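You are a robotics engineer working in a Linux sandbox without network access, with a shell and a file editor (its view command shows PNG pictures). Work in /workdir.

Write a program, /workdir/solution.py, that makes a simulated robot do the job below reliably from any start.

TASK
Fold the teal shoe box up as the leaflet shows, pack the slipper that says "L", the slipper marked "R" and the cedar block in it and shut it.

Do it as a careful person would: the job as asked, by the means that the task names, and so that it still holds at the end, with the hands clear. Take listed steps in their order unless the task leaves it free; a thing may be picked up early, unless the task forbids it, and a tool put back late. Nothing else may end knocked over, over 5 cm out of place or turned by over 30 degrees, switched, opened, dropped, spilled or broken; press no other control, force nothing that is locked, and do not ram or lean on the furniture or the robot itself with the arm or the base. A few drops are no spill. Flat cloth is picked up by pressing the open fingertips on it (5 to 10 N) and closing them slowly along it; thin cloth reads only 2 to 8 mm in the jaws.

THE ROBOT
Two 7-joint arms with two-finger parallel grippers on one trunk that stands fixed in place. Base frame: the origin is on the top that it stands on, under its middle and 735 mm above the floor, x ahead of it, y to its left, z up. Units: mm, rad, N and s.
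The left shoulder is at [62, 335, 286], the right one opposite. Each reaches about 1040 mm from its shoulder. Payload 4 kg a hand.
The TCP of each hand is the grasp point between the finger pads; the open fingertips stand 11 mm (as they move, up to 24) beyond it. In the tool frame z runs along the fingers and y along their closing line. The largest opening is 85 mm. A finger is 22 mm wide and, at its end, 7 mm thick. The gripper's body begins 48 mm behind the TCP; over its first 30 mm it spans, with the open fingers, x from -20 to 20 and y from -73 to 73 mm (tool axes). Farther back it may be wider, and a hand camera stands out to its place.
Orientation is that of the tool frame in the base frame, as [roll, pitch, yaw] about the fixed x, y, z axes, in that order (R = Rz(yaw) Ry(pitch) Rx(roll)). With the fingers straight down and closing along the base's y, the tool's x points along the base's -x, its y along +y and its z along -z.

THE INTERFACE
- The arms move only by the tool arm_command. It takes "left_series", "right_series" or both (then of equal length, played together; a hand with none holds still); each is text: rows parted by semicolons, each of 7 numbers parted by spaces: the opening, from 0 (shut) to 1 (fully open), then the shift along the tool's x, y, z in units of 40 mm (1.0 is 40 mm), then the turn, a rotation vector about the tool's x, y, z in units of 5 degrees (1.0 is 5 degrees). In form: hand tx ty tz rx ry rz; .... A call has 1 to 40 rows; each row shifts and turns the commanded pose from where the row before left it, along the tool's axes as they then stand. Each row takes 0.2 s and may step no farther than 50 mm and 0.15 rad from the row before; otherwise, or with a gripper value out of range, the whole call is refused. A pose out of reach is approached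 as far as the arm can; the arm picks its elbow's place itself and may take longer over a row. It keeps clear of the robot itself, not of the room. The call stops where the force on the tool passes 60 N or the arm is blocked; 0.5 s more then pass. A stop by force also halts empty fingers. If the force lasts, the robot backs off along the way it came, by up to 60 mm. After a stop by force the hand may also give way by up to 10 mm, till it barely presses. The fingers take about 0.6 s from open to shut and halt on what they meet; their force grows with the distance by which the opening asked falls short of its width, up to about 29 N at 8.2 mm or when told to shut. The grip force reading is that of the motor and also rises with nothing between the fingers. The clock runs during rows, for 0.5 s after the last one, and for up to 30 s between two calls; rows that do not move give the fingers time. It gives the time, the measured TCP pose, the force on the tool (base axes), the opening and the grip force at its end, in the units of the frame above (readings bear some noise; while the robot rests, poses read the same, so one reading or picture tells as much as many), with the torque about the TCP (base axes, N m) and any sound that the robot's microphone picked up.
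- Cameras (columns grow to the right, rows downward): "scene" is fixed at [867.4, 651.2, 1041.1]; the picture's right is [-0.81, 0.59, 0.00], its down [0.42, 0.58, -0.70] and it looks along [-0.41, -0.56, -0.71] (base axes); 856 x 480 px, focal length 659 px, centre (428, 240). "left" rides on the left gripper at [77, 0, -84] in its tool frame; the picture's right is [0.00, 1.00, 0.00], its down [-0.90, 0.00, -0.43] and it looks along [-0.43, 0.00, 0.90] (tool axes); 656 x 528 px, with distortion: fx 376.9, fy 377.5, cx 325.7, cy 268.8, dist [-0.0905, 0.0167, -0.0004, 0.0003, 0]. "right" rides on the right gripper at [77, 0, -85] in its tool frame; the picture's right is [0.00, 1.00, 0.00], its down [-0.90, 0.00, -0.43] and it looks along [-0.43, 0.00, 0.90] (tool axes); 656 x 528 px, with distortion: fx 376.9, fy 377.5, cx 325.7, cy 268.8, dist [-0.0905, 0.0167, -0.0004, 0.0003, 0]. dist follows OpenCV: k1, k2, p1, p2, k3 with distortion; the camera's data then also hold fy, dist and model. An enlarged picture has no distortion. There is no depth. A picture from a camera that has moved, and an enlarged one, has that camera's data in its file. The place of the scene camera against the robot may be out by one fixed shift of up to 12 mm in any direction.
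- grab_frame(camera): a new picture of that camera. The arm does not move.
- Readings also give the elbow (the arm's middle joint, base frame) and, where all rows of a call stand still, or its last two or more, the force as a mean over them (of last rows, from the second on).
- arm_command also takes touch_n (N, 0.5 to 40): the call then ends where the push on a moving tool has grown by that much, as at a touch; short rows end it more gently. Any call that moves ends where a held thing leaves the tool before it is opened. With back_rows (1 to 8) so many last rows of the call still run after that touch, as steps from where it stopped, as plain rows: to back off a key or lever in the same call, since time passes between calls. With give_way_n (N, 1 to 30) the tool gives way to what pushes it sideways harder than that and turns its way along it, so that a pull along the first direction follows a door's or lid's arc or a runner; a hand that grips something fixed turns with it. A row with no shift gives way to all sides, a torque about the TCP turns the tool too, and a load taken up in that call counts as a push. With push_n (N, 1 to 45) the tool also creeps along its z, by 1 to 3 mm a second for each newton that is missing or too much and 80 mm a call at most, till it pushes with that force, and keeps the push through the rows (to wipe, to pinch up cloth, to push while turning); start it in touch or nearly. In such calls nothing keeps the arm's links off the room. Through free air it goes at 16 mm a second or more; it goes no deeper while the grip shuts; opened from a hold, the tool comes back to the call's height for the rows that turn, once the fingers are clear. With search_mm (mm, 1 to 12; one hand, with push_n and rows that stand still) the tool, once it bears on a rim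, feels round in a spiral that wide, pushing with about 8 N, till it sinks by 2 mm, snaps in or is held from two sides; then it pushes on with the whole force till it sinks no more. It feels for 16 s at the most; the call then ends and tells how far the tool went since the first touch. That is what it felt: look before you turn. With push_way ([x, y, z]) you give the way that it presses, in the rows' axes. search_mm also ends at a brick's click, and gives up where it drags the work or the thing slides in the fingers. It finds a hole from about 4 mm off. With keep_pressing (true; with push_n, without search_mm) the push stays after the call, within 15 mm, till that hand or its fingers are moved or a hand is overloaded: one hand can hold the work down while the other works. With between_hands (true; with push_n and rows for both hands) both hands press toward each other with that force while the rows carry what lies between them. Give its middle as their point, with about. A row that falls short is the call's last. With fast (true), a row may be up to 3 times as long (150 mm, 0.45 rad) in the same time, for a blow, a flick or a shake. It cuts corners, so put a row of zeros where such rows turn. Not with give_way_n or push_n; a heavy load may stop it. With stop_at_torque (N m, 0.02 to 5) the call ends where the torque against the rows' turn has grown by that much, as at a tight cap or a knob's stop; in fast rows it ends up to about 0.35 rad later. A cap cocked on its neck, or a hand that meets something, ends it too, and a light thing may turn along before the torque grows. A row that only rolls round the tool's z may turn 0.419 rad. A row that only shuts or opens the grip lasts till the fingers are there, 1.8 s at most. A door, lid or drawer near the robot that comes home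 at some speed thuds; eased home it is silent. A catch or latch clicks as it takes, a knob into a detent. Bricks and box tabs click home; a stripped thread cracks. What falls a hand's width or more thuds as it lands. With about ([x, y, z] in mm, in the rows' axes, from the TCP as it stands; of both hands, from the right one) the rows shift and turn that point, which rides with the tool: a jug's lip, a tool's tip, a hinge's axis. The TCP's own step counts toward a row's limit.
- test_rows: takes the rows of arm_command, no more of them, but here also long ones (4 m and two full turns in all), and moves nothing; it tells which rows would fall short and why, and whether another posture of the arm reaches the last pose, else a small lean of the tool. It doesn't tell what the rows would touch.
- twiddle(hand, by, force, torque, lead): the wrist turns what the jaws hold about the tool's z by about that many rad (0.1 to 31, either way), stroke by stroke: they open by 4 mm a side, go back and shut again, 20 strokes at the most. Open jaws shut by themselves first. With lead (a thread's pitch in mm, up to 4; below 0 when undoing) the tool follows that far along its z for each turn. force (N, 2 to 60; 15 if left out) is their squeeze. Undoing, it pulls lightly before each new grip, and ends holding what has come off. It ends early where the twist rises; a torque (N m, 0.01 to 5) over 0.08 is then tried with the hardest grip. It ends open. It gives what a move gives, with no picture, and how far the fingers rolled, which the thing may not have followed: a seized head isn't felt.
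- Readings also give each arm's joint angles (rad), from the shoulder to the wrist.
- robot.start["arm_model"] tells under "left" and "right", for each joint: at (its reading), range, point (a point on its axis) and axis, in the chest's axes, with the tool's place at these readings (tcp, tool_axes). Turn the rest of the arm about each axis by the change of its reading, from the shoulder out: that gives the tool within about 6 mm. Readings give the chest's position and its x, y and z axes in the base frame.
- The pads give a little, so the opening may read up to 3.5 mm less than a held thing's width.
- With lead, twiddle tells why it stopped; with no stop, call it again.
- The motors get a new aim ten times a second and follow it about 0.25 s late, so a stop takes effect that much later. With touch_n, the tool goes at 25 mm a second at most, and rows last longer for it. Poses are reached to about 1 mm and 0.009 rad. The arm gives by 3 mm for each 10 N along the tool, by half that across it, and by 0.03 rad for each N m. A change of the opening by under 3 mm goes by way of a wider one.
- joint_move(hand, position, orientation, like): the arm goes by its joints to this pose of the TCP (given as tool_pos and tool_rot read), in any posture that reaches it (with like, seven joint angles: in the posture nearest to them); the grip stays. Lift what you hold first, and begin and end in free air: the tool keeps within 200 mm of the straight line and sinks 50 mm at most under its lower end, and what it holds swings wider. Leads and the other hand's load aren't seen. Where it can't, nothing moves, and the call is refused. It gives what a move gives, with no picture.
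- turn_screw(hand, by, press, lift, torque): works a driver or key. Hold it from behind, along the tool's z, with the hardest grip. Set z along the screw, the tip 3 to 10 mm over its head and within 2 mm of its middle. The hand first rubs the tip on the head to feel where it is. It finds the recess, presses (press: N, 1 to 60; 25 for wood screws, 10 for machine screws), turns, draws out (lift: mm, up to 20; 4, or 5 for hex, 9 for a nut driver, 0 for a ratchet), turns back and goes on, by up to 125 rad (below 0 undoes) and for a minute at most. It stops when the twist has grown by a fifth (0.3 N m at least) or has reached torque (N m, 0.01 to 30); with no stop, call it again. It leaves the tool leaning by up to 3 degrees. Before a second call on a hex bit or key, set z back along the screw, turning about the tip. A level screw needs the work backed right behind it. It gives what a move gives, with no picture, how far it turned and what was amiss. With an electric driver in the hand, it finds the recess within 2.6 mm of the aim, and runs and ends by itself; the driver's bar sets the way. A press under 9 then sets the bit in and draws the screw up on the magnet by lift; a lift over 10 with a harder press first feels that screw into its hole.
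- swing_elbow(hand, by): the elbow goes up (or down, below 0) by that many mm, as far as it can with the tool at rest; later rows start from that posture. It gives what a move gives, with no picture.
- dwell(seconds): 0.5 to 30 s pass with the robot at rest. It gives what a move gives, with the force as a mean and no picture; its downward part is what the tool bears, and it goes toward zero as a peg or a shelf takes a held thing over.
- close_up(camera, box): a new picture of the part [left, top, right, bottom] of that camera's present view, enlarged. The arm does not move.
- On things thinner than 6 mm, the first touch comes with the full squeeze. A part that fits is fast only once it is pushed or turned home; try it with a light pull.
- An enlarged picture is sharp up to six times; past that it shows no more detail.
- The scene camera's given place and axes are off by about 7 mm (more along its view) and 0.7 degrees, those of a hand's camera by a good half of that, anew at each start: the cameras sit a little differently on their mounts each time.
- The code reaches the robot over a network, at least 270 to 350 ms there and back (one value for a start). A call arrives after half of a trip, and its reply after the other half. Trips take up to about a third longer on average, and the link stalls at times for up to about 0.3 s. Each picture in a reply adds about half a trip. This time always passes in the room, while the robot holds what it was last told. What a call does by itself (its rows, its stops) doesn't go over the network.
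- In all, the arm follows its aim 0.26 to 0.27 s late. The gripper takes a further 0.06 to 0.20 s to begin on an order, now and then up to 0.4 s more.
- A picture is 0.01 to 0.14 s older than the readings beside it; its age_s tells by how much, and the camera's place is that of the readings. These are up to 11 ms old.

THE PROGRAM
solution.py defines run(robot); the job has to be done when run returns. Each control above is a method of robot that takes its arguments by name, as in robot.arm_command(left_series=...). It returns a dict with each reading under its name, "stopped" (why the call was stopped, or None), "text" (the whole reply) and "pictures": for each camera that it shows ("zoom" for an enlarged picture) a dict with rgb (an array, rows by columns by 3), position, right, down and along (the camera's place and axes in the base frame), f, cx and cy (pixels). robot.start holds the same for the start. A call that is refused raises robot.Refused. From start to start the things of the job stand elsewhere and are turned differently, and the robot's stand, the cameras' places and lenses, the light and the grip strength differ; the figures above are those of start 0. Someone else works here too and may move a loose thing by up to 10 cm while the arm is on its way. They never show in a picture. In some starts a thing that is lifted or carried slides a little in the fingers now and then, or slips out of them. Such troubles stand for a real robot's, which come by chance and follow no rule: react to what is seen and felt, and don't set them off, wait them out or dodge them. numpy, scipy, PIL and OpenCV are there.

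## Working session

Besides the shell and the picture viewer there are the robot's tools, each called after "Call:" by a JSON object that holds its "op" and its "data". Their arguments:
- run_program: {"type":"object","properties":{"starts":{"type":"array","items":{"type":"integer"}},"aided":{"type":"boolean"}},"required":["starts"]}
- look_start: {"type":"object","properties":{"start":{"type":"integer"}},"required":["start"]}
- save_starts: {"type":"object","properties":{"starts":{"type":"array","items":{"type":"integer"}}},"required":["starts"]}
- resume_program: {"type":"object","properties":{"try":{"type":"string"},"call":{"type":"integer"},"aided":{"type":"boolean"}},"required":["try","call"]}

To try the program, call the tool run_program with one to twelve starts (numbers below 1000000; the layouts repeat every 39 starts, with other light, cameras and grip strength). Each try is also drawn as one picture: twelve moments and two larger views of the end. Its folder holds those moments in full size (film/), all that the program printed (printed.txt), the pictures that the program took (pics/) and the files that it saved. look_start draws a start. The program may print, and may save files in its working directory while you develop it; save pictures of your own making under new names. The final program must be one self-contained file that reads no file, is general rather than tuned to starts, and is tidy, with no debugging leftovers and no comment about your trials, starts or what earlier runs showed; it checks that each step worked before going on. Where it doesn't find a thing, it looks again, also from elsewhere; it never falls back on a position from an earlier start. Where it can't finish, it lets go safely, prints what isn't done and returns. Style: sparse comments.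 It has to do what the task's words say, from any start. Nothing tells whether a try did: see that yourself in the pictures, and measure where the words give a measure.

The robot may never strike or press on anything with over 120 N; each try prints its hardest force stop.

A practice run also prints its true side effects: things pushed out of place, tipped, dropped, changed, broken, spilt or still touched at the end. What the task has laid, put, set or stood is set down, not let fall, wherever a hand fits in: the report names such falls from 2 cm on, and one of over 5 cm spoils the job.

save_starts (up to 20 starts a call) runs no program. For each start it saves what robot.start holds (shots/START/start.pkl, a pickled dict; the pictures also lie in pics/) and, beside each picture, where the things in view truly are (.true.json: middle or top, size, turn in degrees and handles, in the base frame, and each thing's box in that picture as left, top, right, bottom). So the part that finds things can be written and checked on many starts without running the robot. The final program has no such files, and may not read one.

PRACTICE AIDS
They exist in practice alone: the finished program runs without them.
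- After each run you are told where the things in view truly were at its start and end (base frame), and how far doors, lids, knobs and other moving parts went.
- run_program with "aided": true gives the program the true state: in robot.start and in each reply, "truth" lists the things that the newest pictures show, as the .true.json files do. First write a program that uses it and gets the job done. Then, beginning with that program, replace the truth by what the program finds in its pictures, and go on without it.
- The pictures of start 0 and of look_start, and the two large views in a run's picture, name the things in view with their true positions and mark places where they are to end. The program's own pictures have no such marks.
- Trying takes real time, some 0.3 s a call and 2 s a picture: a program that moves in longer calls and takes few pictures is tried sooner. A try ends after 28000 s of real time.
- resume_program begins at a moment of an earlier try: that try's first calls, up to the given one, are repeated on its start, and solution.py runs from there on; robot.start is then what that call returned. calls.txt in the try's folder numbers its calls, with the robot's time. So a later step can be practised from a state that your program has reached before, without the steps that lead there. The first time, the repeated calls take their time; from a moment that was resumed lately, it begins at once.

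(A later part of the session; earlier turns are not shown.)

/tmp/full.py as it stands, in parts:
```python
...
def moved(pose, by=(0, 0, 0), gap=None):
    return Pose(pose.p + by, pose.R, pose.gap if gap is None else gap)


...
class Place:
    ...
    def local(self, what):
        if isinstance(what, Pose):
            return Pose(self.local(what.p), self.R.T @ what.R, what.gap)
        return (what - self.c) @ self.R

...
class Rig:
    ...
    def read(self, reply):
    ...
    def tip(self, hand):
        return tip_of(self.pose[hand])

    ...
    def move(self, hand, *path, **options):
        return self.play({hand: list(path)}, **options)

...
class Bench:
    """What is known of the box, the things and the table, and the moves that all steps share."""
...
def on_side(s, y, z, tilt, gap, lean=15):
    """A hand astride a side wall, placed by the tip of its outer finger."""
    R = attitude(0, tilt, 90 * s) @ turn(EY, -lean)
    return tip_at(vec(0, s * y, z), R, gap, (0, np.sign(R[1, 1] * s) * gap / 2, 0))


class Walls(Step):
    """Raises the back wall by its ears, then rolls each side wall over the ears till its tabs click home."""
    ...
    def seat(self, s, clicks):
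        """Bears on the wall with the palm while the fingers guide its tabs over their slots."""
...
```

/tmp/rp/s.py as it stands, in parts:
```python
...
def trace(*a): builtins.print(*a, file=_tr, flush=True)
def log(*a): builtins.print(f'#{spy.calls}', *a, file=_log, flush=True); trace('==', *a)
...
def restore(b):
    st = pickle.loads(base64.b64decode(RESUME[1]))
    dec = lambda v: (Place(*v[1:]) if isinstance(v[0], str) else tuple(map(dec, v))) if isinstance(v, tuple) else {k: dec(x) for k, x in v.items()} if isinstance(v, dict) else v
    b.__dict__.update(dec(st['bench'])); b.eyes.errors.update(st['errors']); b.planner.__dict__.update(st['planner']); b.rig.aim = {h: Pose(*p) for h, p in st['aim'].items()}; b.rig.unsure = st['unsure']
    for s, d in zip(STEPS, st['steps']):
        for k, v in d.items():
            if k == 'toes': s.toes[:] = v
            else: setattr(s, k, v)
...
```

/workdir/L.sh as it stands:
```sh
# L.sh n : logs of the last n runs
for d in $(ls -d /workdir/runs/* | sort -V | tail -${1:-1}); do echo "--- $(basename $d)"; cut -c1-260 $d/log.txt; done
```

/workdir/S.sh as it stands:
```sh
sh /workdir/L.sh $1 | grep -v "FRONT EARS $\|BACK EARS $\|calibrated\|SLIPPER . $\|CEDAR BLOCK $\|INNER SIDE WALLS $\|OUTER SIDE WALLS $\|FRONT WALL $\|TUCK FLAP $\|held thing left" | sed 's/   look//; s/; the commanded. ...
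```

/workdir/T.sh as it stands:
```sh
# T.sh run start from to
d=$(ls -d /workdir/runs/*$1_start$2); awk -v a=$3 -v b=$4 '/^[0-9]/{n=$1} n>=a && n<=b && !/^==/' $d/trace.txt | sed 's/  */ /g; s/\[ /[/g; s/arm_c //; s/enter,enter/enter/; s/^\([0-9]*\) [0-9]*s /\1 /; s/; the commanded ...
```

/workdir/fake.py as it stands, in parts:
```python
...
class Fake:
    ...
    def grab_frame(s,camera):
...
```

Call:
{"op": "run_program", "data": {"starts": [2,55,56], "aided": true}}

```text
start 2: the program ran to its end; ended at 882 s after 390 calls; force stops 0; side effects: none; picture: runs/051_start2/film.png
truly, at the start (base frame, mm): teal shoe box middle [270.0, 136.0, 2.0], turned 84.0 degrees; slipper middle [215.0, 577.0, 25.0], turned -160.0 degrees; teal shoe box inside top [266.0, 136.0, 3.0], turned 84.0 degrees; slipper middle [184.0, 666.0, 25.0], turned -163.0 degrees; cedar block middle [72.0, 577.0, 17.0], turned 113.0 degrees; teal shoe box left front ear middle [365.0, -14.0, 2.0], turned to -0.0 degrees (shut 90.0, open 0.0); teal shoe box front wall middle [380.0, 124.0, 2.0], turned to 0.0 degrees (shut 90.0, open 0.0); teal shoe box left outer wall middle [255.0, -9.0, 2.0], turned to 0.0 degrees (shut 90.0, open 0.0); teal shoe box left wall top middle [251.0, -48.0, 2.0], turned to 0.0 degrees (shut 90.0, open 0.0); teal shoe box left inner wall middle [247.0, -87.0, 2.0], turned to 0.0 degrees (shut 90.0, open 0.0); white work board middle [157.0, 607.0, 4.0], turned 109.0 degrees; teal shoe box left back ear middle [147.0, 9.0, 2.0], turned to 0.0 degrees (shut 90.0, open 0.0); teal shoe box right front ear middle [393.0, 262.0, 2.0], turned to -0.0 degrees (shut 90.0, open 0.0); teal shoe box back wall middle [160.0, 147.0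, 2.0], turned to -0.0 degrees (shut 90.0, open 0.0); teal shoe box right outer wall middle [285.0, 280.0, 2.0], turned to 0.0 degrees (shut 90.0, open 0.0); teal shoe box right wall top middle [289.0, 320.0, 2.0], turned to 0.0 degrees (shut 90.0, open 0.0)
truly, at the end (base frame, mm): teal shoe box left wall top middle [327.0, -11.0, 74.0], turned to 94.8 degrees (shut 90.0, open 0.0); teal shoe box right wall top middle [359.0, 197.0, 74.0], turned to 94.8 degrees (shut 90.0, open 0.0); teal shoe box left lid wing middle [326.0, -3.0, 44.0], turned to 88.2 degrees (shut 90.0, open 0.0); teal shoe box right lid wing middle [355.0, 190.0, 44.0], turned to 88.4 degrees (shut 90.0, open 0.0); teal shoe box left front ear middle [367.0, -17.0, 37.0], turned to 89.6 degrees (shut 90.0, open 0.0); teal shoe box right front ear middle [399.0, 191.0, 37.0], turned to 89.6 degrees (shut 90.0, open 0.0); teal shoe box left outer wall middle [326.0, -14.0, 38.0], turned to 89.7 degrees (shut 90.0, open 0.0); teal shoe box right outer wall middle [359.0, 200.0, 38.0], turned to 89.7 degrees (shut 90.0, open 0.0); teal shoe box left inner wall middle [327.0, -8.0, 38.0], turned to 85.6 degrees (shut 90.0, open 0.0); teal shoe box right inner wall middle [358.0, 194.0, 38.0], turned to 85.3 degrees (shut 90.0, open 0.0); teal shoe box lid middle [340.0, 93.0, 72.0], turned to 92.9 degrees (shut 90.0, open 0.0); teal shoe box front wall middle [417.0, 82.0, 38.0], turned to 89.2 degrees (shut 90.0, open 0.0); teal shoe box tuck flap middle [412.0, 82.0, 37.0], turned to 86.5 degrees (shut 90.0, open 0.0); teal shoe box back wall middle [269.0, 104.0, 38.0], turned to 88.9 degrees (shut 90.0, open 0.0)
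truly, parts that move: teal shoe box left front ear turns from 90 (shut) to 0 (open) degrees: -0 at the start, -78.8 to 167.6 on the way, 89.6 at the end; teal shoe box front wall turns from 90 (shut) to 0 (open) degrees: 0 at the start, 0 to 162.2 on the way, 89.2 at the end; teal shoe box left outer wall turns from 90 (shut) to 0 (open) degrees: 0 at the start, 0 to 89.9 on the way, 89.7 at the end; teal shoe box left wall top turns from 90 (shut) to 0 (open) degrees: 0 at the start, 0 to 152.5 on the way, 94.8 at the end; teal shoe box left inner wall turns from 90 (shut) to 0 (open) degrees: 0 at the start, 0 to 109.8 on the way, 85.6 at the end; teal shoe box left back ear turns from 90 (shut) to 0 (open) degrees: 0 at the start, 0 to 171.1 on the way, 89.6 at the end; teal shoe box right front ear turns from 90 (shut) to 0 (open) degrees: -0 at the start, -78.8 to 167.7 on the way, 89.6 at the end; teal shoe box back wall turns from 90 (shut) to 0 (open) degrees: -0 at the start, -0.2 to 91.8 on the way, 88.9 at the end
back and side walls: the side wall did not fold over the ears
The box is folded, packed and shut.

start 55: the program ran to its end; ended at 840 s after 363 calls; force stops 0; side effects: none; picture: runs/051_start55/film.png
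truly, at the start (base frame, mm): teal shoe box middle [365.0, -222.0, 2.0], turned 110.0 degrees; slipper middle [254.0, 200.0, 25.0], turned 54.0 degrees; teal shoe box inside top [361.0, -223.0, 3.0], turned 110.0 degrees; slipper middle [329.0, 144.0, 25.0], turned 51.0 degrees; cedar block middle [373.0, 280.0, 17.0], turned -33.0 degrees; white work board middle [319.0, 208.0, 4.0], turned -37.0 degrees; teal shoe box front wall middle [468.0, -184.0, 2.0], turned to 0.0 degrees (shut 90.0, open 0.0); teal shoe box left front ear middle [515.0, -314.0, 2.0], turned to -0.0 degrees (shut 90.0, open 0.0); teal shoe box left outer wall middle [415.0, -358.0, 2.0], turned to 0.0 degrees (shut 90.0, open 0.0); teal shoe box left wall top middle [428.0, -395.0, 2.0], turned to 0.0 degrees (shut 90.0, open 0.0); teal shoe box right inner wall middle [287.0, -11.0, 2.0], turned to 0.0 degrees (shut 90.0, open 0.0); teal shoe box right front ear middle [419.0, -54.0, 2.0], turned to -0.0 degrees (shut 90.0, open 0.0); teal shoe box left inner wall middle [442.0, -432.0, 2.0], turned to 0.0 degrees (shut 90.0, open 0.0); teal shoe box right wall top middle [301.0, -48.0, 2.0], turned to 0.0 degrees (shut 90.0, open 0.0); teal shoe box back wall middle [261.0, -260.0, 2.0], turned to -0.0 degrees (shut 90.0, open 0.0); teal shoe box right outer wall middle [314.0, -85.0, 2.0], turned to 0.0 degrees (shut 90.0, open 0.0)
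truly, at the end (base frame, mm): teal shoe box right wall top middle [338.0, -29.0, 74.0], turned to 93.1 degrees (shut 90.0, open 0.0); teal shoe box left wall top middle [360.0, -238.0, 74.0], turned to 92.0 degrees (shut 90.0, open 0.0); teal shoe box right lid wing middle [335.0, -36.0, 44.0], turned to 88.2 degrees (shut 90.0, open 0.0); teal shoe box left lid wing middle [356.0, -231.0, 44.0], turned to 88.2 degrees (shut 90.0, open 0.0); teal shoe box right front ear middle [378.0, -25.0, 37.0], turned to 89.6 degrees (shut 90.0, open 0.0); teal shoe box right outer wall middle [338.0, -25.0, 38.0], turned to 89.7 degrees (shut 90.0, open 0.0); teal shoe box left front ear middle [400.0, -234.0, 37.0], turned to 89.6 degrees (shut 90.0, open 0.0); teal shoe box left outer wall middle [360.0, -241.0, 38.0], turned to 89.7 degrees (shut 90.0, open 0.0); teal shoe box right inner wall middle [338.0, -32.0, 38.0], turned to 87.2 degrees (shut 90.0, open 0.0); teal shoe box left inner wall middle [359.0, -235.0, 38.0], turned to 88.3 degrees (shut 90.0, open 0.0); teal shoe box lid middle [345.0, -134.0, 72.0], turned to 93.7 degrees (shut 90.0, open 0.0); teal shoe box front wall middle [423.0, -126.0, 38.0], turned to 89.7 degrees (shut 90.0, open 0.0); teal shoe box tuck flap middle [418.0, -126.0, 37.0], turned to 85.7 degrees (shut 90.0, open 0.0); teal shoe box back wall middle [274.0, -141.0, 38.0], turned to 88.1 degrees (shut 90.0, open 0.0); white work board middle [319.0, 208.0, 4.0], turned -37.0 degrees
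truly, parts that move: teal shoe box front wall turns from 90 (shut) to 0 (open) degrees: 0 at the start, 0 to 162.1 on the way, 89.7 at the end; teal shoe box left front ear turns from 90 (shut) to 0 (open) degrees: -0 at the start, -78.8 to 167.3 on the way, 89.6 at the end; teal shoe box left outer wall turns from 90 (shut) to 0 (open) degrees: 0 at the start, -0.1 to 90.3 on the way, 89.7 at the end; teal shoe box left wall top turns from 90 (shut) to 0 (open) degrees: 0 at the start, 0 to 156.3 on the way, 92 at the end; teal shoe box right inner wall turns from 90 (shut) to 0 (open) degrees: 0 at the start, 0 to 109.8 on the way, 87.2 at the end; teal shoe box right front ear turns from 90 (shut) to 0 (open) degrees: -0 at the start, -78.8 to 167.8 on the way, 89.6 at the end; teal shoe box left inner wall turns from 90 (shut) to 0 (open) degrees: 0 at the start, 0 to 110.7 on the way, 88.3 at the end; teal shoe box right wall top turns from 90 (shut) to 0 (open) degrees: 0 at the start, 0 to 155.8 on the way, 93.1 at the end
The box is folded, packed and shut.

start 56: the program ran to its end; ended at 1080 s after 487 calls; force stops 2, the hardest at 67 N; side effects: none; picture: runs/051_start56/film.png
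truly, at the start (base frame, mm): teal shoe box middle [198.0, 70.0, 2.0], turned 101.0 degrees; slipper middle [126.0, 545.0, 25.0], turned 67.0 degrees; teal shoe box inside top [194.0, 69.0, 3.0], turned 101.0 degrees; slipper middle [211.0, 507.0, 25.0], turned 64.0 degrees; cedar block middle [223.0, 649.0, 17.0], turned -20.0 degrees; teal shoe box front wall middle [306.0, 91.0, 2.0], turned to 0.0 degrees (shut 90.0, open 0.0); teal shoe box left front ear middle [332.0, -45.0, 2.0], turned to -0.0 degrees (shut 90.0, open 0.0); teal shoe box left outer wall middle [226.0, -72.0, 2.0], turned to 0.0 degrees (shut 90.0, open 0.0); teal shoe box right front ear middle [278.0, 227.0, 2.0], turned to -0.0 degrees (shut 90.0, open 0.0); white work board middle [187.0, 567.0, 4.0], turned -24.0 degrees; teal shoe box left wall top middle [234.0, -111.0, 2.0], turned to 0.0 degrees (shut 90.0, open 0.0); teal shoe box left inner wall middle [241.0, -150.0, 2.0], turned to 0.0 degrees (shut 90.0, open 0.0); teal shoe box right outer wall middle [170.0, 212.0, 2.0], turned to 0.0 degrees (shut 90.0, open 0.0); teal shoe box back wall middle [89.0, 48.0, 2.0], turned to -0.0 degrees (shut 90.0, open 0.0); teal shoe box right wall top middle [162.0, 251.0, 2.0], turned to 0.0 degrees (shut 90.0, open 0.0); teal shoe box left back ear middle [118.0, -87.0, 2.0], turned to 0.0 degrees (shut 90.0, open 0.0)
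truly, at the end (base frame, mm): teal shoe box middle [276.0, -30.0, 2.0], turned 104.0 degrees; teal shoe box right wall top middle [251.0, 73.0, 74.0], turned to 92.7 degrees (shut 90.0, open 0.0); teal shoe box left wall top middle [301.0, -132.0, 74.0], turned to 94.8 degrees (shut 90.0, open 0.0); teal shoe box left lid wing middle [303.0, -124.0, 57.0], turned to 88.4 degrees (shut 90.0, open 0.0); teal shoe box right lid wing middle [258.0, 60.0, 57.0], turned to 102.3 degrees (shut 90.0, open 0.0); teal shoe box lid middle [275.0, -30.0, 84.0], turned to 81.7 degrees (shut 90.0, open 0.0); teal shoe box right outer wall middle [250.0, 76.0, 38.0], turned to 89.2 degrees (shut 90.0, open 0.0); teal shoe box left outer wall middle [302.0, -135.0, 38.0], turned to 89.7 degrees (shut 90.0, open 0.0); teal shoe box left inner wall middle [300.0, -129.0, 38.0], turned to 85.4 degrees (shut 90.0, open 0.0); teal shoe box right inner wall middle [254.0, 60.0, 40.0], turned to 71.4 degrees (shut 90.0, open 0.0); teal shoe box tuck flap middle [345.0, -13.0, 60.0], turned to 96.9 degrees (shut 90.0, open 0.0); teal shoe box back wall middle [204.0, -47.0, 38.0], turned to 90.8 degrees (shut 90.0, open 0.0); teal shoe box front wall middle [348.0, -12.0, 38.0], turned to 89.8 degrees (shut 90.0, open 0.0)
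truly, parts that move: teal shoe box front wall turns from 90 (shut) to 0 (open) degrees: 0 at the start, 0 to 162.5 on the way, 89.8 at the end; teal shoe box left front ear turns from 90 (shut) to 0 (open) degrees: -0 at the start, -78.8 to 167.5 on the way, 89.6 at the end; teal shoe box left outer wall turns from 90 (shut) to 0 (open) degrees: 0 at the start, 0 to 90 on the way, 89.7 at the end; teal shoe box right front ear turns from 90 (shut) to 0 (open) degrees: -0 at the start, -78.8 to 167.5 on the way, 89.6 at the end; teal shoe box left wall top turns from 90 (shut) to 0 (open) degrees: 0 at the start, 0 to 155.5 on the way, 94.8 at the end; teal shoe box left inner wall turns from 90 (shut) to 0 (open) degrees: 0 at the start, 0 to 109.8 on the way, 85.4 at the end; teal shoe box right outer wall turns from 90 (shut) to 0 (open) degrees: 0 at the start, 0 to 90.3 on the way, 89.2 at the end; teal shoe box back wall turns from 90 (shut) to 0 (open) degrees: -0 at the start, -1.1 to 91.8 on the way, 90.8 at the end
back and side walls: the side wall did not fold over the ears
shutting the lid: the lid does not go down
shutting the lid: the fingers missed the card
shutting the lid: the fingers missed the card
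shutting the lid: the fingers missed the card
Stopped at: shutting the lid. Not done: tuck flap, shutting the lid.
```

```bash
cd /workdir; sh S.sh 3; grep -h "   up" runs/051*/trace.txt
```

```text
--- 051_start2
#15 things L(216,576,-160.1) e(0,-1,0) R(185,666,-162.3) e(1,0,-1) k(71,578,-67.1) e(2,1,-180)
#15 survey (270,135,-5.9) err(-0.1,-0.8,0.1)
#39 s0.97 (267,137,-5.1) err(-0.8,0.3,-0.1) front=89/89 fe+=-42/-40 fe-=-41/-40
#43 edge 433
#43 SHIFT to (345,30,0.0)
#56 s0.99 (346,28,-0.2) err(-0.5,-0.5,-0.2)
#69 s0.99 (346,28,-0.5) err(-0.3,-0.3,-0.5) be+=88/87 be-=88/88
#82 s0.99 (345,28,-0.8) err(-0.6,-0.6,0.2) fe+=87/88
#95 s1.00 (345,28,-0.6) err(-0.6,-0.7,0.4) fe-=87/88
#95 SHIFT to (345,30,-0.0)
#106 s1.00 (343,28,-0.2) err(-0.6,-0.6,-0.2)
#120 s0.96 (343,29,0.3) err(-0.4,-0.1,0.3) o+=0/2 t+=82/80 i+=10/10 t-=82/78 i-=10/12
#137 s0.97 (343,29,0.3) err(-0.4,0.2,0.3) o+=15/17 t+=72/69 i+=6/8
#154 s1.00 (343,29,0.5) err(-0.7,-0.1,-0.5) o-=15/17 t-=72/69 i-=7/8
#154 SHIFT to (345,90,-10.0)
#165 s0.98 (344,90,-9.9) err(-0.9,-0.4,0.1)
#165 371s BACK AND SIDE WALLS 
#227 PRINT back and side walls: the side wall did not fold over the ears @act:1396,roll:1443
#237 s0.85 (348,92,-10.6) err(0.3,-0.6,-0.6) back=84/86 fe+=90/90 be+=90/90 o+=88/89 t+=90/93 i+=90/72 fe-=90/90 be-=90/90 o-=90/90 t-=90/95 i-=90/86
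#237 544s BACK AND SIDE WALLS 1
#268 s0.89 (346,94,-9.8) err(-0.3,-0.3,-0.8) t+=90/70 i+=90/108
#268 608s BACK AND SIDE WALLS 2
#278 >> act,seat heard: click, click
#284 s0.94 (343,93,-9.6) err(-1.1,-0.1,-0.6) t+=90/95 i+=90/86
#287 s0.95 (342,93,-9.5) err(-2.0,-0.2,-0.5) in 0 0
#302 s0.92 (342,93,-9.4) err(-2.0,-0.1,-0.4) in 4222 0
#316 s0.91 (342,93,-9.3) err(-2.0,0.1,-0.3) flap=4/0 in 9541 0
#332 s0.94 (344,93,-9.5) err(-1.7,-0.3,0.5) in 8378 1506
#349 s0.93 (345,93,-9.6) err(-1.2,-0.1,-0.6) flap=34/33
#349 791s SHUTTING THE LID 
#390 s0.78 (343,93,-9.0) err(0.5,-0.4,-0.0) back=86/89 lid=93/93 flap=88/86 w+=90/88 w-=90/88
#390 PRINT The box is folded, packed and shut. 
#390 end 881s cpu 28
--- 051_start55
#15 things L(255,199,52.4) e(0,1,2) R(330,143,51.8) e(0,2,-1) k(371,280,-32.2) e(2,1,-1)
#15 survey (364,-222,20.2) err(-1.0,-0.1,0.2)
#40 s0.96 (362,-225,19.2) err(-0.9,-0.2,0.2) front=90/89 fe+=-43/-40 fe-=-40/-40
#44 edge 433
#44 SHIFT to (355,-255,0.0)
#56 s0.97 (354,-253,0.1) err(-0.3,-0.2,0.1)
#69 s0.98 (353,-254,-0.1) err(-0.2,-0.7,-0.1) be+=88/88 be-=86/86
#82 s0.99 (351,-253,-0.3) err(-0.9,-1.3,-0.3) fe+=87/87
#95 s1.00 (350,-253,-0.1) err(-0.7,-1.3,-0.1) fe-=87/87
#109 s0.99 (347,-254,-0.4) err(-0.6,-1.0,-0.4) t+=80/82 i+=9/6 t-=80/82 i-=8/5
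#126 s0.99 (348,-254,-0.4) err(-1.2,-0.7,-0.4) o+=14/15 t+=73/75 i+=7/4
#143 s1.00 (348,-256,-1.0) err(-0.3,-0.6,0.0) o-=15/16 t-=73/76 i-=7/2
#143 SHIFT to (395,-165,-5.0)
#154 s1.00 (394,-164,-4.6) err(-0.1,-0.6,0.4)
#154 358s BACK AND SIDE WALLS 
#211 >> act,leave_ear heard: click, click
#240 >> act,seat heard: click, click
#248 s0.90 (391,-162,-4.7) err(-2.5,-0.6,0.3) back=86/84 flap=4/0 fe+=90/90 be+=90/90 o+=90/90 t+=90/93 i+=90/88 fe-=90/90 be-=90/90 o-=89/90 t-=90/91 i-=90/89
#251 s0.90 (392,-163,-4.7) err(-2.3,-0.8,0.3) in 0 0
#251 SHIFT to (355,-135,5.0)
#262 s0.92 (350,-135,5.2) err(-4.2,-0.4,0.2) in 0 0
#277 s0.93 (347,-135,5.6) err(-4.0,-1.3,0.6) in 4017 0
#291 s0.90 (348,-135,5.5) err(-3.5,-0.4,0.5) in 8978 0
#305 s0.91 (348,-135,5.6) err(-3.0,-0.7,0.6) in 7607 1437
#322 s0.92 (348,-134,5.9) err(-4.3,-0.8,-0.1) flap=34/34
#322 745s SHUTTING THE LID 
#363 s0.82 (349,-134,5.7) err(0.1,-1.2,-0.3) back=86/88 lid=93/94 flap=88/86 w+=90/88 w-=90/88
#363 PRINT The box is folded, packed and shut. 
#363 end 838s cpu 21
--- 051_start56
#16 things L(126,544,64.4) e(1,1,3) R(210,506,66.6) e(1,0,-3) k(222,649,-19.8) e(1,1,-0)
#16 survey (198,69,11.2) err(-0.6,-1.0,0.2)
#40 s0.96 (196,69,11.7) err(-1.2,-0.6,-0.3) front=90/90 fe+=-42/-41 fe-=-42/-41
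#70 edge 348
#70 SHIFT to (295,105,-5.0)
#85 s0.98 (295,104,-5.0) err(-0.1,-1.0,0.0)
#98 s0.98 (296,103,-4.5) err(-0.1,-1.1,-0.5) be+=88/88 be-=88/88
#111 s0.99 (296,104,-5.0) err(-0.3,-1.0,0.0) fe+=87/88
#124 s0.99 (294,104,-4.9) err(-0.6,-1.5,0.1) fe-=87/87
#138 s0.97 (293,102,-4.8) err(-0.1,-1.5,0.2) front=89/88 t+=81/81 i+=9/8 t-=82/81 i-=10/9
#155 s0.95 (293,103,-4.6) err(-0.2,-0.7,0.4) o+=14/17 t+=74/75 i+=9/5
#172 s0.99 (293,103,-4.8) err(-0.3,-1.3,0.2) o-=15/17 t-=71/69 i-=6/8
#172 SHIFT to (345,90,-10.0)
#183 s0.99 (346,91,-9.8) err(-0.5,-1.3,0.2) front=91/90
#183 409s BACK AND SIDE WALLS 
#216 PRINT back and side walls: the side wall did not fold over the ears @act:1390,roll:1443
#226 s0.86 (357,77,-8.9) err(0.1,-1.4,0.1) back=81/85 flap=4/0 t+=69/71 fe-=86/90 o-=68/87 t-=122/72 i-=14/43
#226 SHIFT to (295,0,0.0)
#237 s0.72 (294,-2,-0.3) err(-0.2,-0.9,-0.3) back=81/82 t-=121/69
#237 539s BACK AND SIDE WALLS 1
#267 >> act,seat stopped in row 12 (right hand): the force on the tool passed its limit at 67 N (the readings are from after the stop)
#291 >> act,seat heard: click, click
#299 s0.89 (296,-2,-0.9) err(-0.1,-1.8,0.1) front=87/90 back=83/84 fe+=90/90 be+=90/90 o+=90/89 t+=90/74 i+=90/99 fe-=90/90 be-=90/90 o-=89/90 t-=90/87 i-=90/93
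#299 686s BACK AND SIDE WALLS 2
#319 >> act,seat stopped in row 9 (right hand): the force on the tool passed its limit at 62 N (the readings are from after the stop)
#331 s0.87 (296,-3,-1.2) err(-0.4,-1.1,-0.2) back=84/86 t+=90/79 i+=90/91 t-=90/95 i-=90/86
#334 s0.96 (294,-3,-1.1) err(-1.5,-1.3,-0.1) in 0 0
#348 s0.95 (293,-3,-0.8) err(-1.8,-1.7,0.2) in 4019 0
#366 s0.96 (293,-3,-0.8) err(-1.6,-2.0,0.2) in 9127 0
#380 s0.95 (295,-3,-0.3) err(-1.5,-1.8,-0.3) in 7924 1453
#397 s0.95 (295,-3,-0.4) err(-2.0,-1.3,-0.4) flap=34/34 t+=90/81 i+=90/88
#397 SHIFT to (285,-30,15.0)
#408 s0.92 (281,-29,14.6) err(-3.6,-1.5,-0.4) t+=90/84 i+=90/73
#408 930s SHUTTING THE LID 
#430 PRINT shutting the lid: the lid does not go down @act:1687,press:1699
#441 s0.77 (278,-31,13.7) err(2.1,-1.3,-0.3) back=86/91 lid=21/82 flap=4/97 t+=90/93 i+=90/71 w+=11/102 w-=12/88 in 25 0
#441 1014s SHUTTING THE LID 1
#446 PRINT shutting the lid: the fingers missed the card @act:1673,pinch:864
#455 s0.79 (278,-31,13.8) err(2.0,-1.4,-0.2) in 17 0
#455 1033s SHUTTING THE LID 2
#460 PRINT shutting the lid: the fingers missed the card @act:1673,pinch:864
#469 s0.78 (278,-31,13.6) err(1.9,-1.4,-0.4) in 16 0
#469 1053s SHUTTING THE LID 3
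#474 PRINT shutting the lid: the fingers missed the card @act:1673,pinch:864
#483 s0.78 (278,-31,13.7) err(1.9,-1.3,-0.3) in 16 0
#487 PRINT Stopped at: shutting the lid. Not done: tuck flap, shutting the lid. @carry_out:1755
#487 end 1080s cpu 28
   up [89138. 84729. 74989. 59522.]
   up [65773. 50243. 28237. 11772.]
   up [85236. 81059. 71057. 58056.]
   up [66125. 64222. 59775. 52061.]
```

```bash
cd /workdir; sh T.sh 051 2 193 227 | grep -v enter | sed 's/act,//'; echo; sh T.sh 051 55 184 240 | grep -v enter | sed 's/act,//' | head -30; echo;  sh T.sh 051 56 210 216 | sed 's/act,//'; echo; grep "roll,do" runs/049_start24/trace.txt runs/049_start7/trace.txt -h | sed 's/  */ /g' | cut -c1-120
```

```text
194 roll,lower r [0.3 -187. 93.9] g85.3 F[-0.8 -0.3 -0.7] 
195 roll,lower r [0.1 -158.4 36.1] g85.3 F[-0.3 0.2 0.6] {'touch_n': 8} 
196 roll,do r [1.8 -80.9 96.2] g85.5 F[1.3 -6.6 1.6] 
197 roll,do r [1. -93.4 21.9] g51.2 F[0.7 -3. 4.3] 
198 roll,do r [0.1 -99.9 20.9] g23.1 F[-0.9 5.3 8.7] 
199 seat r [-0. -100.1 20.9] g23.1 F[-0.5 6.7 6.5] 
200 seat r [1.2 -99.1 13.9] g24.5 F[-5.3 -2.8 37. ] 
201 seat r [0.9 -100.1 13.9] g22.5 F[-0.4 -1.2 -0.1] 
202 seat r [0.9 -100.1 13.9] g22.3 F[-1. -0.1 0.3] 
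203 seat r [0.8 -100.2 13.9] g22.3 F[-0.4 -1.1 -0.3] 
204 seat r [1.3 -100.4 12.2] g21.7 F[-5.4 -0.7 33.1] 
205 seat r [1.3 -100.9 12.6] g20.7 F[-0. -0.3 0.4] 
206 seat r [-0. -103.3 16. ] g16.8 F[-0.7 2.2 -0.7] 
207 seat r [0.4 -103.6 12.5] g16.0 F[-4.2 -2.3 21.9] 
208 seat r [0.8 -105.5 12.6] g12.4 F[-0.7 -0.2 0.6] 
209 seat r [1.4 -105.5 9.7] g12.1 F[-1.8 -5. 22.9] 
210 seat r [1.5 -105.6 9.7] g11.8 F[-2.6 -6.1 23. ] 
211 seat r [2. -105.1 9.6] g14.5 F[-2.3 -5.9 19.4] 
212 seat r [2.4 -104.5 10.5] g18.2 F[0.6 -0.3 0.4] 
213 seat r [-0.1 -105.6 12.6] g11.1 F[-1. -0.8 2.2] 
214 seat r [1.8 -105.8 7.7] g10.1 F[-0.5 -3.2 4. ] ['heard: click, click', 'stopped in row 9 (right hand): the held thing left the tool
215 seat r [1.5 -106.1 7.8] g9.7 F[0.3 -1.7 2.5] ['stopped in row 4 (right hand): the held thing left the tool
216 seat r [1.1 -105.3 7.2] g10.4 F[-4.8 -11.5 33.4] 
217 seat r [0.7 -105.7 11.6] g9.4 F[0.5 -2.3 -1. ] 
218 push r [1.5 -105.6 8.6] g9.4 F[-0.8 -7.4 15.8] {'push_n': 15} 
219 leave_ear,grip l [-32.1 105.5 22.8] g34.7 F[-0.1 -0. 0.3] 
220 leave_ear l [4.3 105.3 167.6] g34.7 F[-1.1 -0.7 -0.1] 
223 roll,lower l [-1.4 186. 93. ] g84.8 F[-0.4 0.7 0. ] 
224 roll,lower l [-0.4 158.4 34. ] g84.8 F[0.2 -0.4 -1.1] {'touch_n': 8} 
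225 roll,do l [-0.5 79.1 94.1] g85.0 F[0.7 1.9 -1. ] 
226 roll,do l [2. 93.3 23.6] g49.9 F[-0.3 3.5 8.7] 
227 roll,do l [2.2 101.7 22.1] g24.7 F[-0. -4.1 14. ] 

184 roll,do r [0.1 -84.9 58.4] g55.1 F[-0.2 -0.9 -0.7] ['stopped in row 11 (right hand): the held thing left the tool
185 roll,do r [2. -93.9 22.5] g49.1 F[-1.4 -1.9 6. ] 
186 roll,do r [0.5 -102.1 20.6] g22.7 F[-1.3 6.2 8.9] 
187 seat r [0.5 -102.3 20.6] g22.7 F[-1. 4.5 9.3] 
188 seat r [2.2 -101.2 11.6] g23.5 F[-5.9 4.1 38.5] 
189 seat r [2.1 -102.6 11.9] g20.4 F[0.2 -2.2 -0.1] 
190 seat r [2.1 -102.8 11.9] g20.0 F[-0.8 -2.9 0.4] 
191 seat r [2.1 -102.8 12. ] g19.8 F[0.1 -2.5 0.3] 
192 seat r [2.6 -103.1 9.8] g19.8 F[-3.9 0.3 35.5] 
193 seat r [2.5 -103.1 10.2] g19.2 F[0.8 -0.7 0.1] 
194 seat r [0.4 -105.3 15.3] g17.6 F[-1.8 2.7 -2.3] 
195 seat r [0.4 -106.1 10.5] g16.5 F[-6.3 -1.3 15.4] 
196 seat r [0.3 -106.4 10.7] g15.9 F[-1.2 -0.8 0.4] 
197 seat r [0.3 -106.5 10.5] g15.2 F[-4.7 -2.1 23. ] 
198 seat r [0.3 -106.6 10.5] g15.2 F[-4.7 -1.1 22.7] 
199 seat r [1.8 -106.7 9.3] g14.1 F[-4.9 -2.8 23. ] 
200 seat r [2.1 -106.9 10.3] g18.0 F[-0.2 -0.2 1.1] 
201 seat r [1. -106.8 11.7] g12.8 F[-1.2 -4. 0. ] 
202 seat r [2.8 -106.7 9.1] g12.8 F[-9.6 -8.9 49.6] 
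203 seat r [3.4 -106.4 10. ] g12.2 F[0.1 0.2 2.2] 
204 seat r [3.4 -106.9 10.1] g11.6 F[-0.3 -0. 1.9] 
205 seat r [3.4 -107.9 9.9] g9.2 F[0.2 -2.5 2.2] 
206 seat r [4.9 -106.1 8. ] g13.3 F[-8.2 -7.7 51.8] 
207 seat r [5.3 -105.7 8. ] g18.7 F[-8.7 -7.2 52.8] 
208 seat r [4.3 -107. 9. ] g11.1 F[0.5 -6.9 5.9] 
209 push r [4.2 -107. 9. ] g11.1 F[-1. -6.6 14.4] {'push_n': 15} 
210 leave_ear,grip l [-29.8 105. 18.1] g34.5 F[0.6 0.1 0.5] 
211 leave_ear l [-7.3 105. 168.6] g34.5 F[0. -0.4 -0.9] ['heard: click, click']
215 roll,lower l [0.2 183.3 93. ] g85.3 F[-0.3 0.3 -0.5] 
216 roll,lower l [2.9 160. 34.5] g85.3 F[-0.6 0.6 -0.2] {'touch_n': 8} 

210 roll,enter,travel r [0.7 -188.3 161.5] g85.1 F[-0.6 0.6 0.5] 
 up [85236. 81059. 71057. 58056.]
212 roll,lower r [-0.1 -186.1 95.4] g85.1 F[0.6 -0.4 0. ] 
213 roll,lower r [-0.8 -159.3 35.7] g85.1 F[0.3 0.5 0.5] {'touch_n': 8} 
214 roll,do r [0.8 -80.4 96.5] g85.5 F[1.4 -5.8 0.6] 
215 roll,do r [0.4 -92.5 22.6] g49.0 F[-1.7 -2.4 6.3] 
216 roll,do r [0.4 -99. 21.1] g24.3 F[-2.9 8.3 8.5] 

186 428s arm_c act,roll,do l [ 0.1 81.6 96. ] g85.8 F[ 1. 8. -0.1] 
187 431s arm_c act,roll,do l [-1. 86. 58.6] g50.4 F[0.2 1.4 0.7] ['stopped in row 11 (left hand): the held thing left th
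== >> act,roll,do stopped in row 11 (left hand): the held thing left the tool; the commanded pose is now the measured on
188 434s arm_c act,roll,do l [ 1.7 93.2 23. ] g49.3 F[-0.8 4.2 9.7] 
189 438s arm_c act,roll,do l [ 1.8 106. 20.7] g9.3 F[-0.3 -0.2 10.3] 
201 467s arm_c act,roll,do r [ 0.1 -80.2 97.7] g85.2 F[ 0.3 -1.4 -0.9] 
202 473s arm_c act,roll,do r [ 1. -92.3 23. ] g48.0 F[-0.7 -5. 10.3] 
203 477s arm_c act,roll,do r [ 1.5 -104.1 21.6] g9.7 F[-0.1 -2.4 13.2] 
168 385s arm_c act,roll,do r [ 1.8 -81.4 93.9] g85.6 F[ 1.6 -5.9 1.1] 
169 389s arm_c act,roll,do r [ 0.4 -86.7 46. ] g50.7 F[0.1 2. 0.6] ['stopped in row 15 (right hand): the held thing left
== >> act,roll,do stopped in row 15 (right hand): the held thing left the tool; the commanded pose is now the measured o
170 391s arm_c act,roll,do r [ 0.8 -93.4 21.3] g48.2 F[-1.1 -1.2 3.8] 
171 395s arm_c act,roll,do r [ 1.6 -106.2 21.2] g9.6 F[-2.2 -0.5 12.6] 
202 465s arm_c act,roll,do l [ 0.1 78. 94.7] g85.3 F[-1.4 1.6 -0.4] 
203 469s arm_c act,roll,do l [ 0.3 91.6 23.6] g49.1 F[-1.7 2.2 7.6] 
204 473s arm_c act,roll,do l [ 0.8 101.7 22.3] g16.0 F[-0.6 0.1 11.4] 
```

```bash
cd /workdir && cat mk.py; sed -n 120,150p dev/wrap.py; sed -n 196,199p runs/051_start2/calls.txt | cut -c1-150
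```

```text
"""mk.py [RUN CALL] [extra.py...]: builds the development solution.py; mk.py final: the plain one."""
import sys,glob,pickle,os
os.chdir('/workdir'); a=sys.argv[1:]
src=''.join(open(f).read() for f in sorted(glob.glob('src/*.py')))
if a[:1]!=['final']:
    extra=[x for x in a if x.endswith('.py')]; a=[x for x in a if x not in extra]; res=None
    if a:
        d=glob.glob(f'runs/{int(a[0]):03d}_*')[0]; S=pickle.load(open(d+'/snaps.pkl','rb')); res=(int(a[1]),S[int(a[1])]); print(d)
    src+=f'\nRESUME = {res!r}\n'+open('dev/wrap.py').read()+''.join(open(x).read() for x in extra)
open('solution.py','w').write(src); compile(src,'s','exec')
_run = run
def run(robot):
    global spy
    spy = Spy(robot); t = time.process_time()
    try: _run(spy)
    except StopIteration: pass
    except Exception: log(traceback.format_exc(limit=-4))
    finally:
        log('end %.0fs cpu %.0f' % (spy.clock, time.process_time() - t))
        pickle.dump(spy.rec, open('rec.pkl', 'wb'), 2); pickle.dump(SNAPS, open('snaps.pkl', 'wb'), 2)
196 446.3 s arm_command
197 451.8 s arm_command
198 455.8 s arm_command
199 457.6 s arm_command
```

```bash
cd /workdir && sed -i "s|d=glob.glob(f'runs/{int(a\[0\]):03d}_\*')\[0\]|d=glob.glob(f'runs/{int(a[0]):03d}_*'+(f't{a[2]}' if a[2:] else ''))[0]|" mk.py && cat > dev/x1.py <<'E'

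def _run(robot):
    bench = Bench(robot); w = Walls(bench); restore(bench); rig = bench.rig
    rig.aim = dict(rig.pose); rig.aim['right'] = moved(rig.pose['right'], gap=85)
    s, hand = -1, 'right'
    def at(y, z, tilt, gap, lean=0): return bench.box(on_side(s, y, z, tilt, gap, lean))
    def go(tag, *poses, step=3):
        r = rig.move(hand, *poses, step=step, swing=0.07); robot.grab_frame(camera='scene') if tag[0] == '*' else 0
        log(tag, bench.box.local(rig.tip(hand)), 'g%.1f' % rig.pose[hand].gap, rig.force[hand] @ bench.box.R, [spy.ang.get((n, s)) for n in ('outer', 'top', 'inner')], rig.clicks, r or '')
    go('a', at(110, 66, 40, 77), at(110, 64, 38, 70), at(110, 62, 36, 62), at(110, 62, 35, 56), at(110, 54, 25, 54), at(110, 45, 12, 52), at(110, 36, 0, 50, 12), at(115, 23, -8, 48, 15), step=5)
    go('*b', *[at(115 - t, 23 - 8 * t, -8, 48 - 16 * t, 15) for t in np.linspace(0, 1, 6)])
    go('*c', *[at(114 - t, 15 + t, -8 + 3 * t, 32 - 16 * t, 15) for t in np.linspace(0, 1, 6)])
    go('*d', *[at(113 - 3 * t, 16 + 2 * t, -5 + 12 * t, 0, 15) for t in np.linspace(0, 1, 10)])
    go('*e', *[at(108, 17, 0, 0, 15)] * 3)
    w.seat(s, 2); go('*f', rig.aim[hand])
E
python3 mk.py 51 165 2 dev/x1.py
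```

```text
runs/051_start2
```

Call:
{"op": "resume_program", "data": {"try": "051_start2", "call": 196, "aided": true}}

```text
start 2: the program ran to its end; ended at 477 s after 17 calls; force stops 0; side effects: sandal box right back ear is still touched; sandal box left side is still touched; sandal box left roll is still touched; sandal box left inner is still touched; picture: runs/052_start2/film.png
truly, at the start (base frame, mm): teal shoe box middle [270.0, 136.0, 2.0], turned 84.0 degrees; slipper middle [215.0, 577.0, 25.0], turned -160.0 degrees; teal shoe box inside top [266.0, 136.0, 3.0], turned 84.0 degrees; slipper middle [184.0, 666.0, 25.0], turned -163.0 degrees; cedar block middle [72.0, 577.0, 17.0], turned 113.0 degrees; teal shoe box left front ear middle [365.0, -14.0, 2.0], turned to -0.0 degrees (shut 90.0, open 0.0); teal shoe box front wall middle [380.0, 124.0, 2.0], turned to 0.0 degrees (shut 90.0, open 0.0); teal shoe box left outer wall middle [255.0, -9.0, 2.0], turned to 0.0 degrees (shut 90.0, open 0.0); teal shoe box left wall top middle [251.0, -48.0, 2.0], turned to 0.0 degrees (shut 90.0, open 0.0); teal shoe box left inner wall middle [247.0, -87.0, 2.0], turned to 0.0 degrees (shut 90.0, open 0.0); white work board middle [157.0, 607.0, 4.0], turned 109.0 degrees; teal shoe box left back ear middle [147.0, 9.0, 2.0], turned to 0.0 degrees (shut 90.0, open 0.0); teal shoe box right front ear middle [393.0, 262.0, 2.0], turned to -0.0 degrees (shut 90.0, open 0.0); teal shoe box back wall middle [160.0, 147.0, 2.0], turned to -0.0 degrees (shut 90.0, open 0.0); teal shoe box right outer wall middle [285.0, 280.0, 2.0], turned to 0.0 degrees (shut 90.0, open 0.0); teal shoe box right wall top middle [289.0, 320.0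, 2.0], turned to 0.0 degrees (shut 90.0, open 0.0)
truly, at the end (base frame, mm): teal shoe box middle [346.0, 89.0, 3.0], turned 79.0 degrees; slipper middle [215.0, 577.0, 25.0], turned -160.0 degrees; slipper middle [184.0, 666.0, 25.0], turned -163.0 degrees; cedar block middle [72.0, 577.0, 17.0], turned 113.0 degrees; teal shoe box left inner wall middle [327.0, -10.0, 41.0], turned to 85.6 degrees (shut 90.0, open 0.0); teal shoe box left outer wall middle [326.0, -17.0, 41.0], turned to 89.7 degrees (shut 90.0, open 0.0); teal shoe box right back ear middle [327.0, 200.0, 36.0], turned to 89.5 degrees (shut 90.0, open 0.0); teal shoe box left front ear middle [366.0, -21.0, 40.0], turned to 89.6 degrees (shut 90.0, open 0.0); teal shoe box left wall top middle [327.0, -13.0, 77.0], turned to 94.8 degrees (shut 90.0, open 0.0); teal shoe box right outer wall middle [373.0, 230.0, 12.0], turned to 17.1 degrees (shut 90.0, open 0.0); teal shoe box right front ear middle [406.0, 187.0, 37.0], turned to 87.4 degrees (shut 90.0, open 0.0); teal shoe box right inner wall middle [379.0, 263.0, 65.0], turned to 7.7 degrees (shut 90.0, open 0.0); teal shoe box right wall top middle [379.0, 265.0, 26.0], turned to 69.2 degrees (shut 90.0, open 0.0); teal shoe box right lid wing middle [299.0, 227.0, 148.0], turned to 0.1 degrees (shut 90.0, open 0.0); teal shoe box back wall middle [274.0, 103.0, 40.0], turned to 91.1 degrees (shut 90.0, open 0.0); teal shoe box front wall middle [419.0, 76.0, 39.0], turned to 89.4 degrees (shut 90.0, open 0.0)
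truly, parts that move: teal shoe box left front ear turns from 90 (shut) to 0 (open) degrees: -0 at the start, -78.8 to 167.6 on the way, 89.6 at the end; teal shoe box front wall turns from 90 (shut) to 0 (open) degrees: 0 at the start, 0 to 162.2 on the way, 89.4 at the end; teal shoe box left outer wall turns from 90 (shut) to 0 (open) degrees: 0 at the start, 0 to 90.3 on the way, 89.7 at the end; teal shoe box left wall top turns from 90 (shut) to 0 (open) degrees: 0 at the start, 0 to 152.5 on the way, 94.8 at the end; teal shoe box left inner wall turns from 90 (shut) to 0 (open) degrees: 0 at the start, 0 to 110.6 on the way, 85.6 at the end; teal shoe box left back ear turns from 90 (shut) to 0 (open) degrees: 0 at the start, 0 to 171.1 on the way, 90 at the end; teal shoe box right front ear turns from 90 (shut) to 0 (open) degrees: -0 at the start, -78.8 to 167.7 on the way, 87.4 at the end; teal shoe box back wall turns from 90 (shut) to 0 (open) degrees: -0 at the start, -0.2 to 91.8 on the way, 91.1 at the end
```

```bash
cd /workdir && cat > X.sh <<'E'
d=$(ls -d /workdir/runs/* | tail -1); grep -v "_run,go\|>>" $d/trace.txt | sed 's/  */ /g; s/\[ /[/g; s/arm_c //; s/^\([0-9]*\) [0-9]*s /\1 /; s/; the commanded pose.*//; s/_run,//' | cut -c1-170
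E
sh X.sh
```

```text
== a [0.8 -93. 21.2] g49.1 [-0.3 -1.4 4.5] [90.3, 99.5, 53.1] 0 
== *b [1.4 -96.2 18.9] g38.7 [-2.8 1. 13.5] [90.3, 98.2, 62.7] 0 
== *c [0.7 -100.7 18.8] g30.6 [-1.6 7.5 3.8] [90.0, 86.4, 78.9] 0 
== *d [-0.8 -108.9 18.1] g13.0 [-2.7 8.4 2.1] [90.0, 69.4, 110.6] 0 
== *e [-0.3 -109.8 18.3] g9.4 [0. -0.7 2.7] [90.0, 70.6, 109.5] 0 
176 seat r [-0.5 -106.7 15.4] g9.9 F[1.4 -1.3 0.2] ['heard: click, click', 'stopped in row 6 (right hand): the held thing left the tool
177 seat r [-0.3 -105.6 15.9] g10.4 F[0.1 -1.1 -0.8] 
178 seat r [0.4 -105.3 14.1] g9.6 F[-0.3 -3.1 -0.1] ['stopped in row 3 (right hand): the held thing left the tool
179 seat r [1.5 -104. 7.5] g11.1 F[-2.3 -6.2 25.2] 
180 seat r [-0.2 -105.4 11.5] g9.8 F[0.6 -3.3 -1.6] 
== *f [-0.2 -105.3 11.6] g9.8 [0.3 -3.2 -1.6] [89.7, 94.8, 85.6] 2 
== end 476s cpu 0
```

```bash
cd /workdir && python3 - <<'E'
t=open('dev/x1.py').read()
i=t.index("    go('*b'"); j=t.index("    w.seat")
t=t[:i]+'''    go('*b', *[at(115 - 3 * t, 23 - t, -8, 48 - 30 * t, 15) for t in np.linspace(0, 1, 8)])
    go('*c', *[at(103 + 2 * t, 22, -8 + 8 * t, 0, 15) for t in np.linspace(0, 1, 6)])
    go('*d', *[at(105 + 2 * t, 22, 8 * t, 0, 15) for t in np.linspace(0, 1, 6)])
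    go('*e', *[at(105, 19, 0, 0, 15)] * 3)
'''+t[j:]
open('dev/x1.py','w').write(t)
E
python3 mk.py 51 165 2 dev/x1.py
```

```text
runs/051_start2
```

Call:
{"op": "resume_program", "data": {"try": "051_start2", "call": 196, "aided": true}}

```text
start 2: the program ran to its end; ended at 510 s after 33 calls; force stops 0; side effects: sandal box right back ear is still touched; sandal box left side is still touched; sandal box left roll is still touched; sandal box left inner is still touched; picture: runs/053_start2/film.png
truly, at the start (base frame, mm): teal shoe box middle [270.0, 136.0, 2.0], turned 84.0 degrees; slipper middle [215.0, 577.0, 25.0], turned -160.0 degrees; teal shoe box inside top [266.0, 136.0, 3.0], turned 84.0 degrees; slipper middle [184.0, 666.0, 25.0], turned -163.0 degrees; cedar block middle [72.0, 577.0, 17.0], turned 113.0 degrees; teal shoe box left front ear middle [365.0, -14.0, 2.0], turned to -0.0 degrees (shut 90.0, open 0.0); teal shoe box front wall middle [380.0, 124.0, 2.0], turned to 0.0 degrees (shut 90.0, open 0.0); teal shoe box left outer wall middle [255.0, -9.0, 2.0], turned to 0.0 degrees (shut 90.0, open 0.0); teal shoe box left wall top middle [251.0, -48.0, 2.0], turned to 0.0 degrees (shut 90.0, open 0.0); teal shoe box left inner wall middle [247.0, -87.0, 2.0], turned to 0.0 degrees (shut 90.0, open 0.0); white work board middle [157.0, 607.0, 4.0], turned 109.0 degrees; teal shoe box left back ear middle [147.0, 9.0, 2.0], turned to 0.0 degrees (shut 90.0, open 0.0); teal shoe box right front ear middle [393.0, 262.0, 2.0], turned to -0.0 degrees (shut 90.0, open 0.0); teal shoe box back wall middle [160.0, 147.0, 2.0], turned to -0.0 degrees (shut 90.0, open 0.0); teal shoe box right outer wall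 middle [285.0, 280.0, 2.0], turned to 0.0 degrees (shut 90.0, open 0.0); teal shoe box right wall top middle [289.0, 320.0, 2.0], turned to 0.0 degrees (shut 90.0, open 0.0)
truly, at the end (base frame, mm): teal shoe box middle [346.0, 88.0, 2.0], turned 79.0 degrees; slipper middle [215.0, 577.0, 25.0], turned -160.0 degrees; teal shoe box inside top [342.0, 89.0, 3.0], turned 79.0 degrees; slipper middle [184.0, 666.0, 25.0], turned -163.0 degrees; cedar block middle [72.0, 577.0, 17.0], turned 113.0 degrees; teal shoe box left outer wall middle [326.0, -18.0, 38.0], turned to 89.6 degrees (shut 90.0, open 0.0); teal shoe box left inner wall middle [328.0, -9.0, 41.0], turned to 104.1 degrees (shut 90.0, open 0.0); teal shoe box right back ear middle [327.0, 199.0, 36.0], turned to 89.1 degrees (shut 90.0, open 0.0); teal shoe box left front ear middle [367.0, -23.0, 37.0], turned to 89.6 degrees (shut 90.0, open 0.0); teal shoe box left wall top middle [327.0, -15.0, 76.0], turned to 71.0 degrees (shut 90.0, open 0.0); teal shoe box right outer wall middle [373.0, 229.0, 12.0], turned to 17.1 degrees (shut 90.0, open 0.0); teal shoe box right front ear middle [406.0, 185.0, 37.0], turned to 87.4 degrees (shut 90.0, open 0.0); teal shoe box right inner wall middle [379.0, 261.0, 66.0], turned to 7.7 degrees (shut 90.0, open 0.0); teal shoe box right wall top middle [379.0, 263.0, 27.0], turned to 69.2 degrees (shut 90.0, open 0.0); teal shoe box right lid wing middle [298.0, 224.0, 149.0], turned to 0.1 degrees (shut 90.0, open 0.0); teal shoe box back wall middle [274.0, 102.0, 38.0], turned to 91.1 degrees (shut 90.0, open 0.0)
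truly, parts that move: teal shoe box left front ear turns from 90 (shut) to 0 (open) degrees: -0 at the start, -0 to 89.9 on the way, 89.6 at the end; teal shoe box front wall turns from 90 (shut) to 0 (open) degrees: 0 at the start, 0 to 0 on the way, 0 at the end; teal shoe box left outer wall turns from 90 (shut) to 0 (open) degrees: 0 at the start, 0 to 90.2 on the way, 89.6 at the end; teal shoe box left wall top turns from 90 (shut) to 0 (open) degrees: 0 at the start, 0 to 98.8 on the way, 71 at the end; teal shoe box left inner wall turns from 90 (shut) to 0 (open) degrees: 0 at the start, 0 to 104.1 on the way, 104.1 at the end; teal shoe box left back ear turns from 90 (shut) to 0 (open) degrees: 0 at the start, 0 to 89.9 on the way, 89.6 at the end; teal shoe box right front ear turns from 90 (shut) to 0 (open) degrees: -0 at the start, -0 to 87.5 on the way, 87.4 at the end; teal shoe box back wall turns from 90 (shut) to 0 (open) degrees: -0 at the start, -0 to 91.1 on the way, 91.1 at the end
```

```bash
cd /workdir && sh X.sh
```

```text
== a [-1.6 -89.7 24.7] g50.4 [-1.5 -5. 12.1] [89.6, 98.8, 50.4] 0 
== *b [-1.9 -96.3 24. ] g33.1 [-0.4 2.1 5.9] [90.2, 97.0, 64.3] 0 
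== *c [-2.1 -98. 24.6] g23.9 [-0.7 5.2 4.1] [89.2, 90.4, 74.5] 0 
== *d [-2.6 -100.6 23.8] g20.8 [0.4 5.9 3.3] [89.2, 81.6, 86.9] 0 
== *e [-2.5 -100.5 23.6] g19.8 [-1.6 -1.9 9.6] [89.2, 81.3, 87.5] 0 
175 seat r [-2.5 -100.7 23.6] g19.8 F[-2.3 -3.3 16.9] 
176 seat r [-0.6 -99.4 10. ] g22.0 F[-2.6 -5.3 33.4] 
177 seat r [-0.4 -100.1 10.4] g20.3 F[-0.7 -1.3 -0.7] 
178 seat r [-0.5 -100.3 10.4] g20.3 F[0.5 -1.6 -0.2] 
179 seat r [-0.5 -100.3 10.4] g19.9 F[0. -1.9 0.1] 
180 seat r [-0.2 -100.5 9.6] g19.9 F[-1.5 -6. 31.6] 
181 seat r [0.4 -100.5 9.9] g19.9 F[-0.6 -2. 2.8] 
182 seat r [-1.3 -102.1 15.2] g19.3 F[-0.8 1.7 -2.8] 
183 seat r [-0.8 -102.2 9.6] g18.8 F[-1.5 -5.4 14.3] 
184 seat r [-0.8 -102.3 9.7] g18.4 F[-0.5 -0.3 -0.4] 
185 seat r [-0.7 -102.3 9.7] g18.1 F[-3.2 -3.3 19.9] 
186 seat r [-0.7 -102.4 9.7] g18.1 F[-3.2 -4. 19.7] 
187 seat r [-0.6 -102.5 9.7] g18.1 F[-2.4 -6. 19.7] 
188 seat r [-0.2 -102.4 10.1] g18.7 F[-0.4 0.3 2.9] 
189 seat r [-1. -102.9 12.7] g17.3 F[0.5 2.8 -2.8] 
190 seat r [-1. -103. 9.8] g16.9 F[-5.6 -10.3 42.9] 
191 seat r [-1.1 -103.3 10. ] g16.5 F[0.2 -0.7 0.5] 
192 seat r [-1.1 -103.6 10. ] g15.6 F[-0.5 -1. 0. ] 
193 seat r [-1.2 -103.7 10. ] g15.6 F[0.4 -1. 0.3] 
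194 seat r [0.1 -102.8 8.8] g16.4 F[-7.4 -13.3 42.8] 
195 seat r [0.9 -103.7 9.9] g18.6 F[-1. -0.4 0. ] 
196 seat r [0.2 -103.4 9.5] g15.6 F[-1.7 -2.1 1.7] 
== *f [0.4 -103.4 9.4] g15.3 [-2.2 -2. 0.9] [89.6, 71.0, 104.0] 0 
== end 510s cpu 0
```

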